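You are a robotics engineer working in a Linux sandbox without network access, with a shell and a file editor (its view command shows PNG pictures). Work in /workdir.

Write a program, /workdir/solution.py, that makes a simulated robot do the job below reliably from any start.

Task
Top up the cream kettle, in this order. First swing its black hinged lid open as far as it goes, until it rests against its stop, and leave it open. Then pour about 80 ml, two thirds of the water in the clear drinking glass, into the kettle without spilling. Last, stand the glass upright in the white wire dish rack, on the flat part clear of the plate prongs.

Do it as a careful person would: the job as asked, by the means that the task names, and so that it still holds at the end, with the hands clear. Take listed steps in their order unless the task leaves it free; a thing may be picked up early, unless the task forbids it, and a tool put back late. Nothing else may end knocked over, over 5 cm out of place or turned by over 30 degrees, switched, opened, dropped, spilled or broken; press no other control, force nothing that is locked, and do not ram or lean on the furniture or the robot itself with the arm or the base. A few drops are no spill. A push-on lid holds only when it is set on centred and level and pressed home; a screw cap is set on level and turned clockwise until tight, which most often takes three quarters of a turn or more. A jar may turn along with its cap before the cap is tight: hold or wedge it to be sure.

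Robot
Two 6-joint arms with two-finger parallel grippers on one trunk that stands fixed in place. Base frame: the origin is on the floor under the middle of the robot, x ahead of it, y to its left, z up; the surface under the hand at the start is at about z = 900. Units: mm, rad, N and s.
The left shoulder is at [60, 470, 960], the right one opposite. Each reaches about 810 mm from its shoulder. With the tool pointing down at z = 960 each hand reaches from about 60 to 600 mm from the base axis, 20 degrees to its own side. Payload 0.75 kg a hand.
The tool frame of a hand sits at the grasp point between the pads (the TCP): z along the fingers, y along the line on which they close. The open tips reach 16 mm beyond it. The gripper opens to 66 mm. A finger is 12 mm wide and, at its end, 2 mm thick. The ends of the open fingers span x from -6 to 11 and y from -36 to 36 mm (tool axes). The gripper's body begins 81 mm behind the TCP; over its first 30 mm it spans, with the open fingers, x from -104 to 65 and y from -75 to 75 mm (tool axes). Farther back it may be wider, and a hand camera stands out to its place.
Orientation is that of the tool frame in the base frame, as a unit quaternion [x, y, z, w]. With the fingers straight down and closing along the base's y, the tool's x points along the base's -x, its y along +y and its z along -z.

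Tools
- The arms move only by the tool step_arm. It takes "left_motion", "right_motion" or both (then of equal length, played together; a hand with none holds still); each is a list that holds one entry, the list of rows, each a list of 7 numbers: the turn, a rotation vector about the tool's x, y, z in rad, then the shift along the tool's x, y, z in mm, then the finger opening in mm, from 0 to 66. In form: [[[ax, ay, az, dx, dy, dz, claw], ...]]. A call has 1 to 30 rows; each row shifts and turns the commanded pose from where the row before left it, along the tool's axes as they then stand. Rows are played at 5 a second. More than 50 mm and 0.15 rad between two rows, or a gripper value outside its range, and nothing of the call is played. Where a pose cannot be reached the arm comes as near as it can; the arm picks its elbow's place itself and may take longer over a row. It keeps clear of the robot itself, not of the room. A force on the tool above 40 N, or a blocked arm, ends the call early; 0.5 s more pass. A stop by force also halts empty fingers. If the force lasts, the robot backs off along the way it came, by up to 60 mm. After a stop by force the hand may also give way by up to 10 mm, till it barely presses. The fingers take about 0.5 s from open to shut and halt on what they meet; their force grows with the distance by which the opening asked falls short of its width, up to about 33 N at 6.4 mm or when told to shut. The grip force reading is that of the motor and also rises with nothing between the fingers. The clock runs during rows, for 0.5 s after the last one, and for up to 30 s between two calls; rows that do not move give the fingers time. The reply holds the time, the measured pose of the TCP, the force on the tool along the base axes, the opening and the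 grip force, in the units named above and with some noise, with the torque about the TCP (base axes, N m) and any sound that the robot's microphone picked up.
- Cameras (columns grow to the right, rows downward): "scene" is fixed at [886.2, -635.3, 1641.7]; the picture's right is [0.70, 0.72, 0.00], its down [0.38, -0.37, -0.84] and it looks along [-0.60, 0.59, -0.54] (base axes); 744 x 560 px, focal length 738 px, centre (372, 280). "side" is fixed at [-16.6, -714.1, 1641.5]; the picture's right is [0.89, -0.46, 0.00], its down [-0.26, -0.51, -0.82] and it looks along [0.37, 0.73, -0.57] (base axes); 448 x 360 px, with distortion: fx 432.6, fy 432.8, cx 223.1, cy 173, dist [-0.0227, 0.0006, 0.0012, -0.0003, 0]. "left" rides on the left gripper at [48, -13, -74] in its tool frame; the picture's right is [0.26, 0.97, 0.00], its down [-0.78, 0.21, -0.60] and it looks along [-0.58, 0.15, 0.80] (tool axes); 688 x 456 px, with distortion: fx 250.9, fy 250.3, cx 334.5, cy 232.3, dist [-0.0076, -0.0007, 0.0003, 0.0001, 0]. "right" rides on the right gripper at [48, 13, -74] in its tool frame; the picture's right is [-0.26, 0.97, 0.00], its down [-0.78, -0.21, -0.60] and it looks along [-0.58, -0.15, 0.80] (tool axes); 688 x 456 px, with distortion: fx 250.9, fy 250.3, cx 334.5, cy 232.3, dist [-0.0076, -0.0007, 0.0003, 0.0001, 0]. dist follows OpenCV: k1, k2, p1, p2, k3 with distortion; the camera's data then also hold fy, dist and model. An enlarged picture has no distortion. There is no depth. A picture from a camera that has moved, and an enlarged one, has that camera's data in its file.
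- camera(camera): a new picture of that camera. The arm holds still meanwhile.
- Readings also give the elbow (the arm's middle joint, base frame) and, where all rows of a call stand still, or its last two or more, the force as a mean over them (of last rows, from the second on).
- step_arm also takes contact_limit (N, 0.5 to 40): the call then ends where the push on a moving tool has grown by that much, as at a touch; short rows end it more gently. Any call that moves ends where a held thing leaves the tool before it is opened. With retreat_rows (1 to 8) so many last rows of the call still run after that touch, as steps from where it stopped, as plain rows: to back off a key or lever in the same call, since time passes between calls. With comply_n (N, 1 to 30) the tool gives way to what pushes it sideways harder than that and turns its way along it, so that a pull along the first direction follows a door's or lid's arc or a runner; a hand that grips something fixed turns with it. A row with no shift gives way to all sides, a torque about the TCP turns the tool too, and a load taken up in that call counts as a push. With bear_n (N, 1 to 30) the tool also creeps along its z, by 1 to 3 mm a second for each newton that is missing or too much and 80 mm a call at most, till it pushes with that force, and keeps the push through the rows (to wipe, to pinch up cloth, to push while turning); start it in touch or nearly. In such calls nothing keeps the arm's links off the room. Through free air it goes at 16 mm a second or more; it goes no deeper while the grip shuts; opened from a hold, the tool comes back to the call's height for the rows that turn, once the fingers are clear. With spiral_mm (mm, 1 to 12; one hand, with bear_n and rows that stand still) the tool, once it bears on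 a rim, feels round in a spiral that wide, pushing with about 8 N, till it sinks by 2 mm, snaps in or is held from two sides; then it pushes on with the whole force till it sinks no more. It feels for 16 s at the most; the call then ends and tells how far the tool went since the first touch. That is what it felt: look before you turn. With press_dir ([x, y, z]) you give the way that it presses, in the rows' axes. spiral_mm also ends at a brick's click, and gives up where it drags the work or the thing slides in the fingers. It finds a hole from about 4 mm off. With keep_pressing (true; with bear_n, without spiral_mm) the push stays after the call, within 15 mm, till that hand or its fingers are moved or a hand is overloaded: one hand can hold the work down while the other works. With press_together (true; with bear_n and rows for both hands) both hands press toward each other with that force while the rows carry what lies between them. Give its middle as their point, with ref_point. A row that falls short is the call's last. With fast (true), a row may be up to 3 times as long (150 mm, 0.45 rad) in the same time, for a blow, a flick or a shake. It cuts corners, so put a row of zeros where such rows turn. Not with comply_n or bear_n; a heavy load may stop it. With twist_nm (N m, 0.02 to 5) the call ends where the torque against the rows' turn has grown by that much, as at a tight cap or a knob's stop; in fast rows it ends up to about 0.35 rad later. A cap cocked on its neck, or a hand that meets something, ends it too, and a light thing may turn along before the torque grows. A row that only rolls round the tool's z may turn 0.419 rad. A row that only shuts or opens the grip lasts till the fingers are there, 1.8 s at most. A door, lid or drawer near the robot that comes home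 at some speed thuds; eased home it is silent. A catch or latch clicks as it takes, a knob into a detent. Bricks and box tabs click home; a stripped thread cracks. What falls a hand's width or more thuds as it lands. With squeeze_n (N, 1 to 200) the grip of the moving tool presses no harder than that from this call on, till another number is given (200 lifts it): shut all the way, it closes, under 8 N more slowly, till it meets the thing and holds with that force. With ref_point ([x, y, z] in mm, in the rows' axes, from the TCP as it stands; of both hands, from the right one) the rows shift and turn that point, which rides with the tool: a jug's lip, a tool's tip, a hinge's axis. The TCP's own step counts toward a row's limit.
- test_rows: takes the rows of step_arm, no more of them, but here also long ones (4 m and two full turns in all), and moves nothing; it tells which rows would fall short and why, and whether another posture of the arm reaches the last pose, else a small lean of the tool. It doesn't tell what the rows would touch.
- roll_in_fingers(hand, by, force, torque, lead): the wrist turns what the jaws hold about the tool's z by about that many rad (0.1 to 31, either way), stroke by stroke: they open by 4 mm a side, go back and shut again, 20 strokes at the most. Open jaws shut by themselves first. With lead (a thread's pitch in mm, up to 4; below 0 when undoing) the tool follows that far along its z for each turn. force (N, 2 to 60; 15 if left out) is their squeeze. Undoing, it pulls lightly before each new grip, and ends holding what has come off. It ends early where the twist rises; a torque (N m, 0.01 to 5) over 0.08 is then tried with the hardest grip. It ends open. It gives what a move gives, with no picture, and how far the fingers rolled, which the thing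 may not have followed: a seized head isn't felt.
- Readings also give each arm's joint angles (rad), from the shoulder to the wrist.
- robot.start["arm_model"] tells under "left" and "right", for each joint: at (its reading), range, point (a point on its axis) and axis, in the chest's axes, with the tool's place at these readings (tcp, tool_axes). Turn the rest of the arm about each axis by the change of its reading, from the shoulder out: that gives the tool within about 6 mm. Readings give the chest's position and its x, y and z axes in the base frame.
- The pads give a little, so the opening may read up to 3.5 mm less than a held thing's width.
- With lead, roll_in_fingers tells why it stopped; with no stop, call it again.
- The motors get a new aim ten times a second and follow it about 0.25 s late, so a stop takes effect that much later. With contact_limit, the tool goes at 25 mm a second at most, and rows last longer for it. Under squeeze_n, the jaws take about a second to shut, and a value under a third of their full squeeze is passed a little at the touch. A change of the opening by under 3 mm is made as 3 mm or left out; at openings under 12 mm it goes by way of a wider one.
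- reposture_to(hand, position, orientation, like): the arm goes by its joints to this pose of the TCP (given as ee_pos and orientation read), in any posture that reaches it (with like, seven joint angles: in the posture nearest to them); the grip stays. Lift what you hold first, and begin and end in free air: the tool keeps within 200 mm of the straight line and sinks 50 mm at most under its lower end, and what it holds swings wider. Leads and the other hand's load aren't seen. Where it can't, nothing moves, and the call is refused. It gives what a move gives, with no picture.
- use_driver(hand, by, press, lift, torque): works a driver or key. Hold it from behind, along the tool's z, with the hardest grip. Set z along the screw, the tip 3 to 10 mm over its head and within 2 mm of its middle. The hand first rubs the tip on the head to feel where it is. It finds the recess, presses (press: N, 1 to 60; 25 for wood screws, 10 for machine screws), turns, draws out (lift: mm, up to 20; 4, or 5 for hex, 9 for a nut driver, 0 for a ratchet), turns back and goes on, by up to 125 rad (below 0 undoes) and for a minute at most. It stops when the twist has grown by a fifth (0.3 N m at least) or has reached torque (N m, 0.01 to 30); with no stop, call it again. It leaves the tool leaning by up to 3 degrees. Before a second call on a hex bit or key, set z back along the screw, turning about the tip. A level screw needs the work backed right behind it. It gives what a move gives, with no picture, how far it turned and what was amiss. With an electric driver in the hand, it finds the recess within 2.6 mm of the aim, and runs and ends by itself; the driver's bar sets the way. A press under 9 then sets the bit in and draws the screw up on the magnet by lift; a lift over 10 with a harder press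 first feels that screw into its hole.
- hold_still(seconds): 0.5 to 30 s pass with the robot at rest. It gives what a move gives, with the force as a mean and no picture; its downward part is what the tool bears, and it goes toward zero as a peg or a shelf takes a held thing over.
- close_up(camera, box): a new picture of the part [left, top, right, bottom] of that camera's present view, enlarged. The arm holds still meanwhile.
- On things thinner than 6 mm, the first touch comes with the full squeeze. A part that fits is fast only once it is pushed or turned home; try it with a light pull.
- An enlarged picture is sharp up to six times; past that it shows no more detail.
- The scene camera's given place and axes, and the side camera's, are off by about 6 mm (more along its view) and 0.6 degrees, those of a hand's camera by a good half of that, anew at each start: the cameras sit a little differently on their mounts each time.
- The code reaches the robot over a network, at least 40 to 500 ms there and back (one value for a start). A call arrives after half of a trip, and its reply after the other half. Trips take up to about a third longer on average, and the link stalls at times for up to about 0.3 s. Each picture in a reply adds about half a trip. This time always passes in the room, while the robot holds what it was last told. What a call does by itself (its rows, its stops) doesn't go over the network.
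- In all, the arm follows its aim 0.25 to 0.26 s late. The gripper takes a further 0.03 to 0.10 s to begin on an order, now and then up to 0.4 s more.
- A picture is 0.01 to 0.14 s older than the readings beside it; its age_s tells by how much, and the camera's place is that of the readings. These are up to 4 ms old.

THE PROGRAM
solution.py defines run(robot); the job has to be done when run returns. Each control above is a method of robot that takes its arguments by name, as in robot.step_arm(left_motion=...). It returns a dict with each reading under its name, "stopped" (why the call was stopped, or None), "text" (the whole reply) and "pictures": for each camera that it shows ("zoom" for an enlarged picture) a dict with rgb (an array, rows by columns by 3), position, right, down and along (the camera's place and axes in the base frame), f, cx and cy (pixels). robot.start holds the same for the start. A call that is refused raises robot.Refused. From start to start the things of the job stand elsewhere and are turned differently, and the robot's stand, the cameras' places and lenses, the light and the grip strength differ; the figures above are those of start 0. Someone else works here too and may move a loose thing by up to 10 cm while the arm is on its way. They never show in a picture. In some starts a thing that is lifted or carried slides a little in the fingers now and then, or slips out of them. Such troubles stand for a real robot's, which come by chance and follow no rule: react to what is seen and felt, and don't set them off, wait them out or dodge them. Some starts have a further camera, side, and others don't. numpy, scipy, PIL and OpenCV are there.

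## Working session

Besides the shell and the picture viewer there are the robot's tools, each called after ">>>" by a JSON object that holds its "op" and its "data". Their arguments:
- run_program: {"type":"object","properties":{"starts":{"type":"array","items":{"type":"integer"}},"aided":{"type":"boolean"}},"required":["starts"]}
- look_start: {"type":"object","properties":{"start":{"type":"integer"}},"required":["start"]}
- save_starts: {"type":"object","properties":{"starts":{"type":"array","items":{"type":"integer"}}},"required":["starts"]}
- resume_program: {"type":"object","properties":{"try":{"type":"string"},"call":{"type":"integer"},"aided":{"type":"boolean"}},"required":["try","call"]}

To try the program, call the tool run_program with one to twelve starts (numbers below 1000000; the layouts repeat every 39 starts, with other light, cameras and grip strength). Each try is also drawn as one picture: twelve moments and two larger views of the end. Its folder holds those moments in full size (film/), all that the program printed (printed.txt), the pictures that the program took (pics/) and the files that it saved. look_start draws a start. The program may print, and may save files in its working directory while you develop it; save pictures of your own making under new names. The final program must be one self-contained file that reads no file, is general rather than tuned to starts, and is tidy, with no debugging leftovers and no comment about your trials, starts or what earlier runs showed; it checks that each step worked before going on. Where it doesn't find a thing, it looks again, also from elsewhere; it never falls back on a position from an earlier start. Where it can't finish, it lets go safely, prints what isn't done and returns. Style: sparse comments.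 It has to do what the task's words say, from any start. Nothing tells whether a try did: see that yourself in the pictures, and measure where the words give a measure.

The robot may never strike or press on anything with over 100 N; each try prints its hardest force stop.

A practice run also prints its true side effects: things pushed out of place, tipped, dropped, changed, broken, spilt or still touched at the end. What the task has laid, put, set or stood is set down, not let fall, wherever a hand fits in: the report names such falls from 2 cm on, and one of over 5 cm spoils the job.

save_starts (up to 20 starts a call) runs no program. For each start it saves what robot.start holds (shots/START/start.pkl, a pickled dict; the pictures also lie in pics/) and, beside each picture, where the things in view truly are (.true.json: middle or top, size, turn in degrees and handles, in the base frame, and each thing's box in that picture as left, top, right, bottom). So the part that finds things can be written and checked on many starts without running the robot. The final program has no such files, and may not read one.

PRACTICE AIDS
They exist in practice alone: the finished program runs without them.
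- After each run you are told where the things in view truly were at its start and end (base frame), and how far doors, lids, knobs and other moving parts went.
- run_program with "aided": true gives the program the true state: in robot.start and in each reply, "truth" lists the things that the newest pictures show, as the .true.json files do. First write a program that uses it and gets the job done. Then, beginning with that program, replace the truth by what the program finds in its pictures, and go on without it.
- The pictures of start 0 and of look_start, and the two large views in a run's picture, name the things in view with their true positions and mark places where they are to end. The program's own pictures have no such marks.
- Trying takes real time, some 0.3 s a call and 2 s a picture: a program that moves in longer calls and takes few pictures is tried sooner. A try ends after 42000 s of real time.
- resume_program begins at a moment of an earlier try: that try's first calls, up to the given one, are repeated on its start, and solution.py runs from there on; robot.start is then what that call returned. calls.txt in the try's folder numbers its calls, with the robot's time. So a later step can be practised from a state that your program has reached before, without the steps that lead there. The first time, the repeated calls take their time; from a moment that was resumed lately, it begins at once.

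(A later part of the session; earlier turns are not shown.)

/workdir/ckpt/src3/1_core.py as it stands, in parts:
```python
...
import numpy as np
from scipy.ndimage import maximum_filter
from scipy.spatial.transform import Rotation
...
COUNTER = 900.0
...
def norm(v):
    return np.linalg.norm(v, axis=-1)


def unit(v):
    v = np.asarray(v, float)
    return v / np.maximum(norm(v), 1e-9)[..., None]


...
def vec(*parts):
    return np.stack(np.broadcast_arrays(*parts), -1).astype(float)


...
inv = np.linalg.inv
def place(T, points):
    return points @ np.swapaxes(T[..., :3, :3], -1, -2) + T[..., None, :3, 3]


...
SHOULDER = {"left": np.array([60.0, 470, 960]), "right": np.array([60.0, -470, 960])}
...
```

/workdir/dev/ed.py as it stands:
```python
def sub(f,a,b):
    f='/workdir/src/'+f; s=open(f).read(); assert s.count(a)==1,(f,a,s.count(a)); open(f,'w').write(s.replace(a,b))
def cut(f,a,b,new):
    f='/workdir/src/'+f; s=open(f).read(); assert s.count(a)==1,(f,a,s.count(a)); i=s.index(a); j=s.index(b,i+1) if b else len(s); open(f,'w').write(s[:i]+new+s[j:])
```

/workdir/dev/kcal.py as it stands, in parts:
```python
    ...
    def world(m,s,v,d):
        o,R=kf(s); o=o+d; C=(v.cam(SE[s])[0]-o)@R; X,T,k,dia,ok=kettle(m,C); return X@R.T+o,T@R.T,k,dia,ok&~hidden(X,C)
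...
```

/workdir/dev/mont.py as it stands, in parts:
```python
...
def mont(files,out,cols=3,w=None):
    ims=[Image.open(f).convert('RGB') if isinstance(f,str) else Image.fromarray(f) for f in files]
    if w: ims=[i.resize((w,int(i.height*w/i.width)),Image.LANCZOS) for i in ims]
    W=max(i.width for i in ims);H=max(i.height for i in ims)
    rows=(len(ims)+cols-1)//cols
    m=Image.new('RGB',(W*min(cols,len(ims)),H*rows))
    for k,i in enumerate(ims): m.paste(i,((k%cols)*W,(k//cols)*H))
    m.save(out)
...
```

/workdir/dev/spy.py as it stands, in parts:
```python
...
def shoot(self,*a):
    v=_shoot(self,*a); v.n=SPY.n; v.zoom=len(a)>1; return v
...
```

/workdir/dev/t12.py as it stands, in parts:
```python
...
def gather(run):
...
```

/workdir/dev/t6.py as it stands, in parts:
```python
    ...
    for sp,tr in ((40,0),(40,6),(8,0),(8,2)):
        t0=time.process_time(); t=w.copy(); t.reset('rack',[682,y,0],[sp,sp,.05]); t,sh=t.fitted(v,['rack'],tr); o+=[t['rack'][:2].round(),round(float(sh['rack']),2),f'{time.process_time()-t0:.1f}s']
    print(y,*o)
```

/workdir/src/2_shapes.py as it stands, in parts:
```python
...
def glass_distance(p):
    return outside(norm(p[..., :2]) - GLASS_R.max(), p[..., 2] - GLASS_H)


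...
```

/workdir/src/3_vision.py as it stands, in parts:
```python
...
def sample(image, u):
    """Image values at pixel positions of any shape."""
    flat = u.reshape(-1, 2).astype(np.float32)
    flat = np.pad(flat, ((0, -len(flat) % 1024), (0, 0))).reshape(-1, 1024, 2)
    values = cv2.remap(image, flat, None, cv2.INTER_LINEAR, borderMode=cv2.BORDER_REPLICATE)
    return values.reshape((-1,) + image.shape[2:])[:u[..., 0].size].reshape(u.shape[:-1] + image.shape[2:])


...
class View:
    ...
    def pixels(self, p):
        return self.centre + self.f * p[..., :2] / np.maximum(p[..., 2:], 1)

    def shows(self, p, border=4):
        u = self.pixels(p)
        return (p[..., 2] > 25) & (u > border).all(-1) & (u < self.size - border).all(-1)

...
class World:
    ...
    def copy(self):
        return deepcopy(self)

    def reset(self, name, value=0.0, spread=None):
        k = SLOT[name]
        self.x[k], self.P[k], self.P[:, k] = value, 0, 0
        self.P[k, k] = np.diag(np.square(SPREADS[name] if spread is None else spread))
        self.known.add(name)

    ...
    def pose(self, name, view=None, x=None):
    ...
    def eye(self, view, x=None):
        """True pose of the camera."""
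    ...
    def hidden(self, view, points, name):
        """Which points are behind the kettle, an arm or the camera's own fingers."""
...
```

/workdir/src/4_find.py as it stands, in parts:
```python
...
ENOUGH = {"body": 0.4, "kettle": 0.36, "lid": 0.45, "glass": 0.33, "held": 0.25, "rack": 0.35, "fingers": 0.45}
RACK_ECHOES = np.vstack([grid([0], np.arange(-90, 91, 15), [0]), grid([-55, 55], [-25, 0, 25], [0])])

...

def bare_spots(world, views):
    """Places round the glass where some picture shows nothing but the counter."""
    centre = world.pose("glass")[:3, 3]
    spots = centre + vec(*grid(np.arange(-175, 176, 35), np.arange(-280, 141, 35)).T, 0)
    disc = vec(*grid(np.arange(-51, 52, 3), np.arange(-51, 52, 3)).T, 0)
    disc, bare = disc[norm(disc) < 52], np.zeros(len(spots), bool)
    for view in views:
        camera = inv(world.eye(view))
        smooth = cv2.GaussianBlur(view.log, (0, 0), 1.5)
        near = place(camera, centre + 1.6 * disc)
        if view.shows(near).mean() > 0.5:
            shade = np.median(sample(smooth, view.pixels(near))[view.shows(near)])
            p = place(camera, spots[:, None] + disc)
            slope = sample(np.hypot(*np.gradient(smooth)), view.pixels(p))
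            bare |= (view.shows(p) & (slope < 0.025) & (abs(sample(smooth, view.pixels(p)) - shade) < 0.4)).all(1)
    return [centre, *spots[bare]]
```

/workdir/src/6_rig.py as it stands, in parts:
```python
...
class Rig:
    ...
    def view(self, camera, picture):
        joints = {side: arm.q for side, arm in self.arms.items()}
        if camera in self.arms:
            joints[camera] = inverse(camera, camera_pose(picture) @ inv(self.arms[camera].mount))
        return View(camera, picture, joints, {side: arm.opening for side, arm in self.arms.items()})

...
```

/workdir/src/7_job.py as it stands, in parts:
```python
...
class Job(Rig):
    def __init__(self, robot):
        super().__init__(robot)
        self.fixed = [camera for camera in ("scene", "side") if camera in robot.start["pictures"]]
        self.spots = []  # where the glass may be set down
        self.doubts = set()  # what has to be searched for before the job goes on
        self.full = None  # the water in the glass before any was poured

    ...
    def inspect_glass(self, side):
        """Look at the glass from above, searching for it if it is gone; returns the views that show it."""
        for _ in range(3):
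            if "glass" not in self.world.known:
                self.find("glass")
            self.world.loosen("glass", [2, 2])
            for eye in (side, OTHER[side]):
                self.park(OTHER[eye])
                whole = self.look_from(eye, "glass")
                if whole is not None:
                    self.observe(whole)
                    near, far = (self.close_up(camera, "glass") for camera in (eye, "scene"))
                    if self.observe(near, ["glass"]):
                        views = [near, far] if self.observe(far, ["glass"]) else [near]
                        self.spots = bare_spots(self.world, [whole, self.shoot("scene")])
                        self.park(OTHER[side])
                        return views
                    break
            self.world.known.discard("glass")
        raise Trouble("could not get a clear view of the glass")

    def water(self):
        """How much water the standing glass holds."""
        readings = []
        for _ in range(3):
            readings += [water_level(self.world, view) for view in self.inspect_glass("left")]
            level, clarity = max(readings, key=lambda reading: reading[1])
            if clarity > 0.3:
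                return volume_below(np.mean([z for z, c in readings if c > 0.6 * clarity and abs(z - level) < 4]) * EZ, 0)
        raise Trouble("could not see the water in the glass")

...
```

View /workdir/dev/v.png

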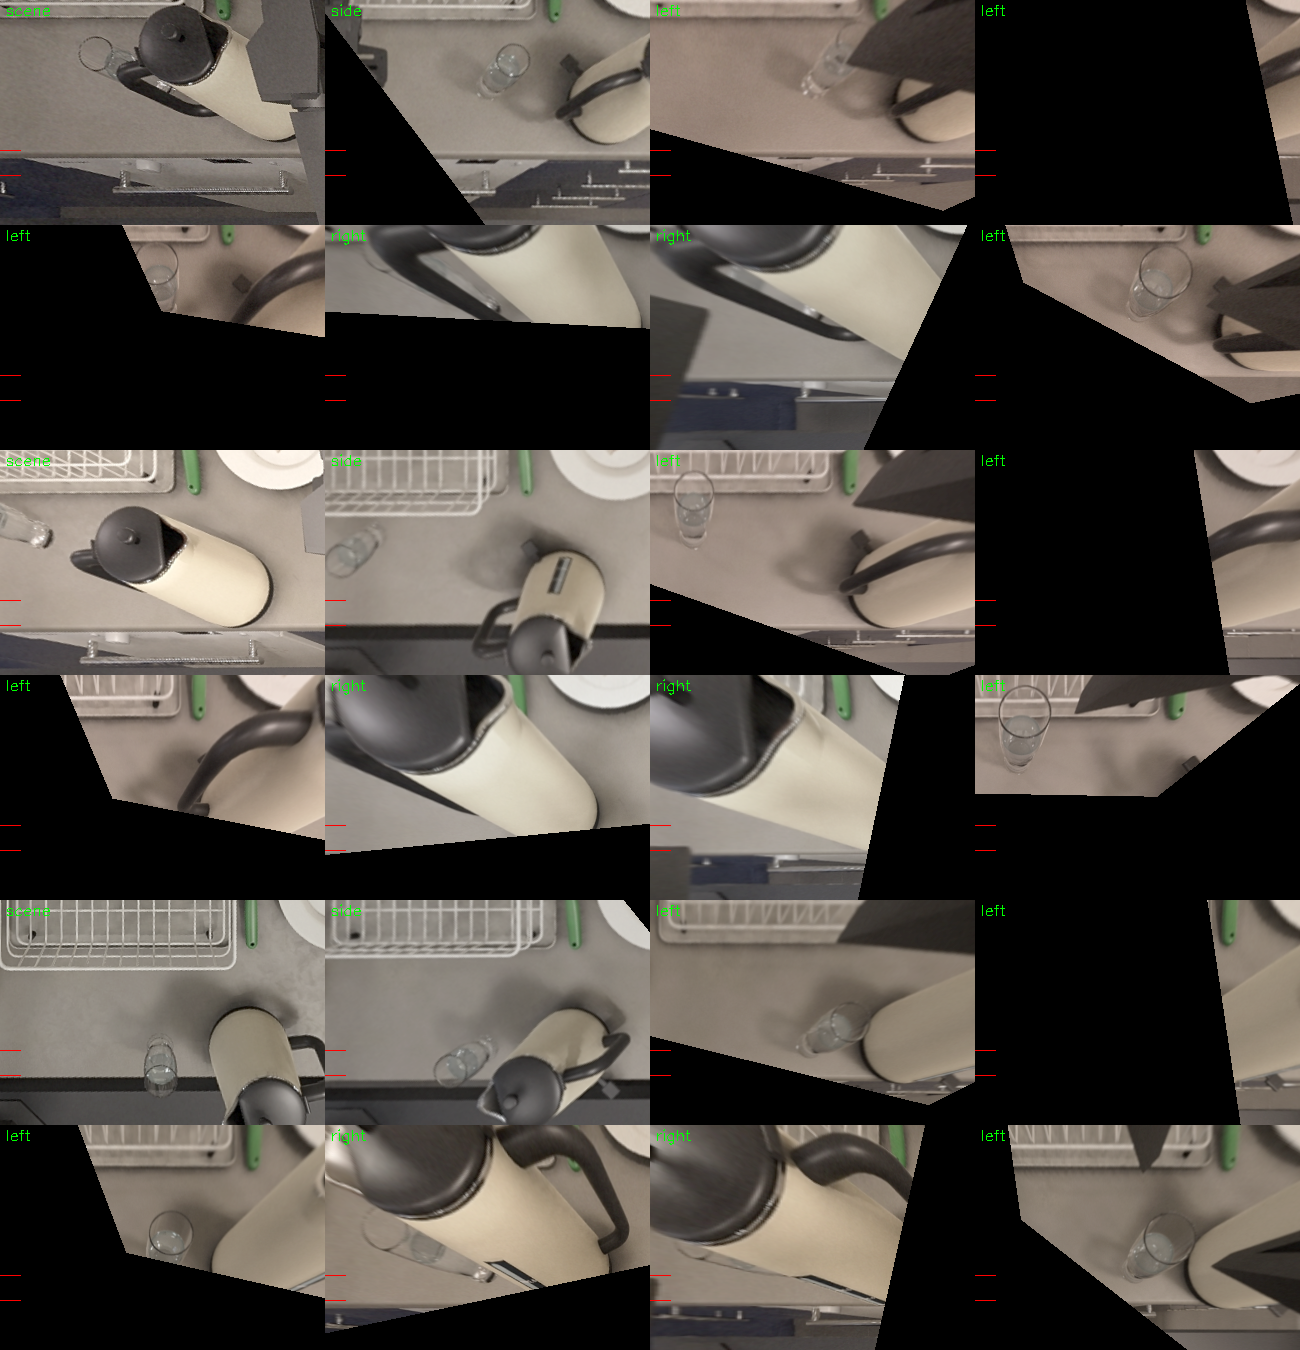

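```bash
cd /workdir/dev && cat > e1.py <<'E'
from ed import *
cut('4_find.py','def bare_spots(',None,'''def bare_votes(world, view):
    """For each cell of the counter: 1 where the picture shows it smooth and bare, -1 where not, 0 where it is hidden."""
    camera, cells = world.eye(view), CELLS.reshape(-1, 3)
    p = place(inv(camera), cells)
    flat = sample(cv2.GaussianBlur(view.log, (0, 0), 1.5), view.pixels(p)).reshape(CELLS.shape[:2])
    rays = np.linspace(cells, cells + 250 * unit(camera[:3, 3] - cells), 20)
    seen = view.shows(p) & (glass_distance(place(inv(world.pose("glass")), rays)).min(0) > 0)
    if seen.any():
        seen[seen] = ~world.hidden(view, cells[seen], "counter")
    return np.where(np.hypot(*np.gradient(flat)) < 0.07, 1, -1) * binary_erosion(seen.reshape(flat.shape))


def bare_spots(world, votes):
    """The glass's own place, and the places on the same stretch of counter that have room for it."""
    centre = world.pose("glass")[:3, 3]
    distance = norm(CELLS - centre)
    room = CELL * distance_transform_edt(np.pad((votes > 0) | (distance < 45), 1))[1:-1, 1:-1] > 46
    regions = label(room)[0]
    inland = norm(CELLS - (0.8 * centre + 0.2 * world.pose("rack")[:3, 3]))
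    good = room & (regions == regions.flat[(inland + 1e4 * ~room).argmin()]) & (distance < 300)
    return [centre, *CELLS[::4, ::4][good[::4, ::4]]]


''')
sub('4_find.py','''RACK_ECHOES =''','''CELL = 5.0
CELLS = vec(np.arange(170, 640, CELL)[:, None], np.arange(-200, 520, CELL), COUNTER)
RACK_ECHOES =''')
sub('1_core.py','import maximum_filter','import binary_erosion, distance_transform_edt, label, maximum_filter')
sub('7_job.py','''                        self.spots = bare_spots(self.world, [whole, self.shoot("scene")])
''','''                        self.chart([whole, *map(self.shoot, self.fixed)])
''')
sub('7_job.py','''    def water(self):''','''    def chart(self, views):
        self.votes = np.clip(self.votes, -2, 2) + sum(bare_votes(self.world, view) for view in views)
        self.spots = bare_spots(self.world, self.votes)

    def water(self):''')
sub('7_job.py','''        self.spots = []  # where the glass may be set down
''','''        self.votes, self.spots = 0, []  # where the counter is bare, and where the glass may be set down
''')
E
python e1.py; cat > t13.py <<'E'
from t12 import *
rows=[]
for run in sys.argv[2:]:
    w,vs=gather(run); w0=w.copy(); w0.reset('lid',0.0); t0=time.process_time()
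    k=sum(v.camera not in SHOULDER for v in vs)
    votes=sum(bare_votes(w0,v) for v in vs[:k+1]); votes=np.clip(votes,-2,2)+bare_votes(w,vs[-1])
    sp=np.array(bare_spots(w,votes)); edge=w['rack'][0]-433
    print(run,len(sp),'min x-edge',(sp[1:,0].min()-edge).round() if len(sp)>1 else None,'y',sp[:,1].min(),sp[:,1].max(),f'{time.process_time()-t0:.1f}s',flush=True)
    im=np.dstack([np.clip(128+50*votes,0,255)]*3).astype(np.uint8)
    for p in sp: im[int((p[0]-170)/5),int((p[1]+200)/5)]=(255,0,0)
    im=cv2.resize(im[::-1,::-1],None,fx=2,fy=2,interpolation=0); cv2.putText(im,run[9:],(5,15),0,.5,(0,160,0),2); rows.append(im)
mont(rows,sys.argv[1],4)
E
(python t13.py /tmp/a.png 018_start{1,11,13,14,15,16,19,28} 017_start{4,6,23,3} > /tmp/a.txt 2>&1 & python t13.py /tmp/b.png 020_start{10,17,18,20,22,24,25,26,27,29,30,31} > /tmp/b.txt 2>&1; wait; cat /tmp/a.txt /tmp/b.txt); python mont.py v.png 1 1152 /tmp/a.png /tmp/b.png
```

```text
018_start1 89 min x-edge 63.0 y 140.0 440.0 1.1s
018_start11 20 min x-edge 57.0 y 220.0 320.0 1.1s
018_start13 76 min x-edge 66.0 y 60.0 400.0 1.1s
018_start14 75 min x-edge 64.0 y 240.0 460.0 1.2s
018_start15 65 min x-edge 64.0 y 140.0 460.0 1.1s
018_start16 130 min x-edge 65.0 y 40.0 420.0 1.0s
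018_start19 1 min x-edge None y -411.4072221479772 -411.4072221479772 0.9s
018_start28 76 min x-edge 65.0 y 120.0 460.0 1.1s
017_start4 118 min x-edge 63.0 y 100.0 440.0 1.1s
017_start6 67 min x-edge 65.0 y 160.0 460.0 1.1s
017_start23 133 min x-edge 70.0 y 60.0 460.0 1.0s
017_start3 105 min x-edge 66.0 y 40.0 460.0 1.2s
020_start10 89 min x-edge 62.0 y 60.0 460.0 1.1s
020_start17 79 min x-edge 62.0 y 169.6103616396345 460.0 1.0s
020_start18 83 min x-edge 66.0 y 120.0 460.0 1.1s
020_start20 101 min x-edge 56.0 y 100.0 460.0 1.1s
020_start22 122 min x-edge 60.0 y 0.0 460.0 1.0s
020_start24 23 min x-edge 142.0 y 80.0 224.19896232912888 1.0s
020_start25 65 min x-edge 66.0 y 160.0 460.0 1.1s
020_start26 85 min x-edge 65.0 y 120.0 381.7504582597258 1.0s
020_start27 95 min x-edge 62.0 y 193.30297639040498 460.0 1.0s
020_start29 111 min x-edge 67.0 y 60.0 420.0 1.1s
020_start30 44 min x-edge 69.0 y 160.0 300.0 1.0s
020_start31 112 min x-edge 56.0 y 120.0 420.0 1.0s
```

View /workdir/dev/v.png

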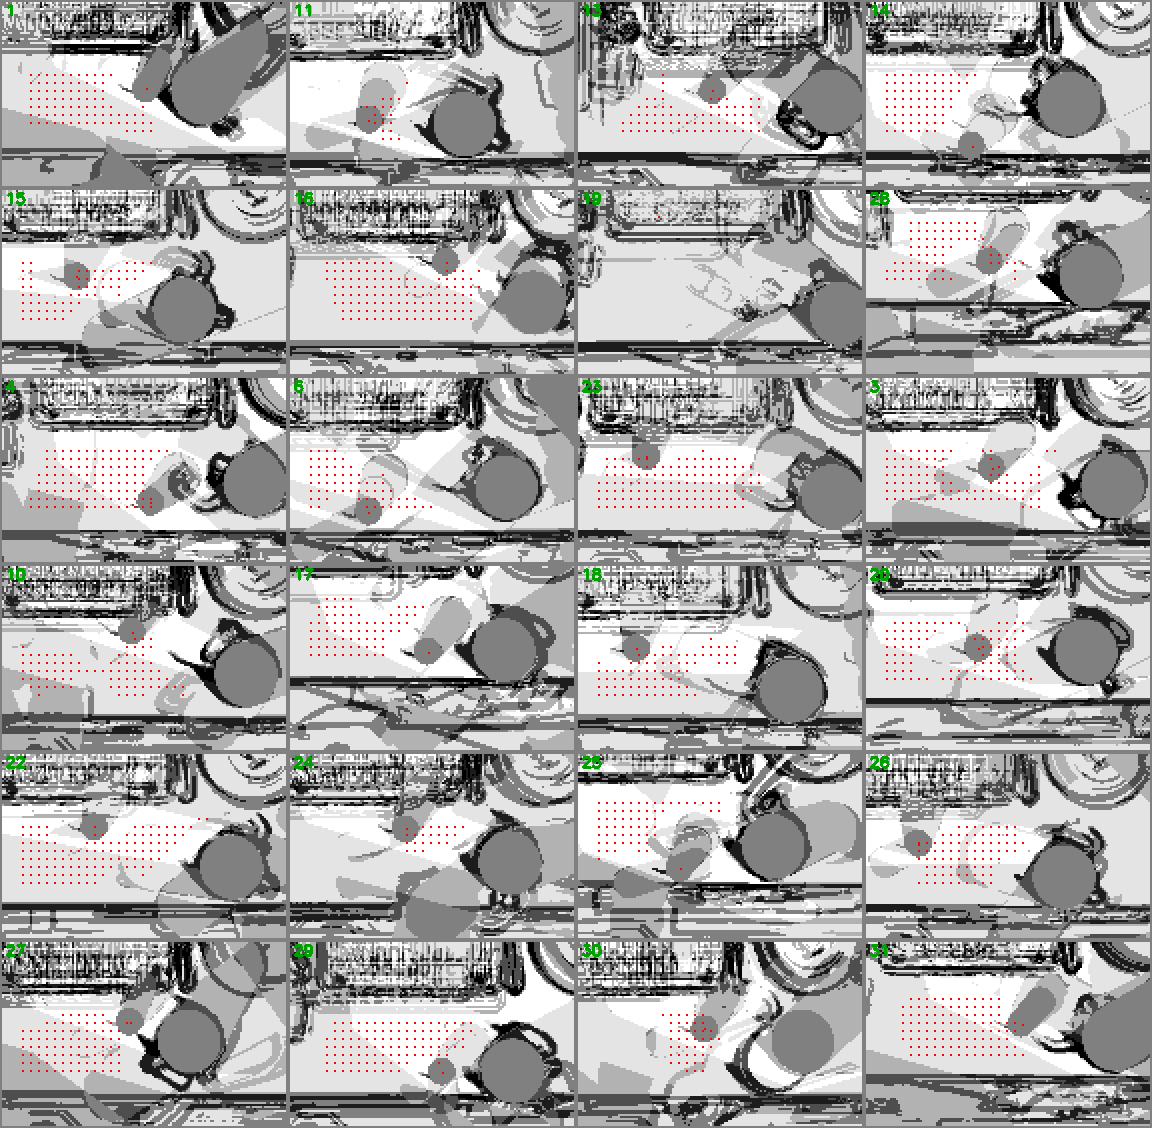

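```bash
cd /workdir; ls; wc -l src/*.py
```

```text
ckpt
dev
pics
runs
shots
solution.py
src
start0
  140 src/1_core.py
  254 src/2_shapes.py
  326 src/3_vision.py
  133 src/4_find.py
  291 src/5_plan.py
  187 src/6_rig.py
  535 src/7_job.py
 1866 total
```

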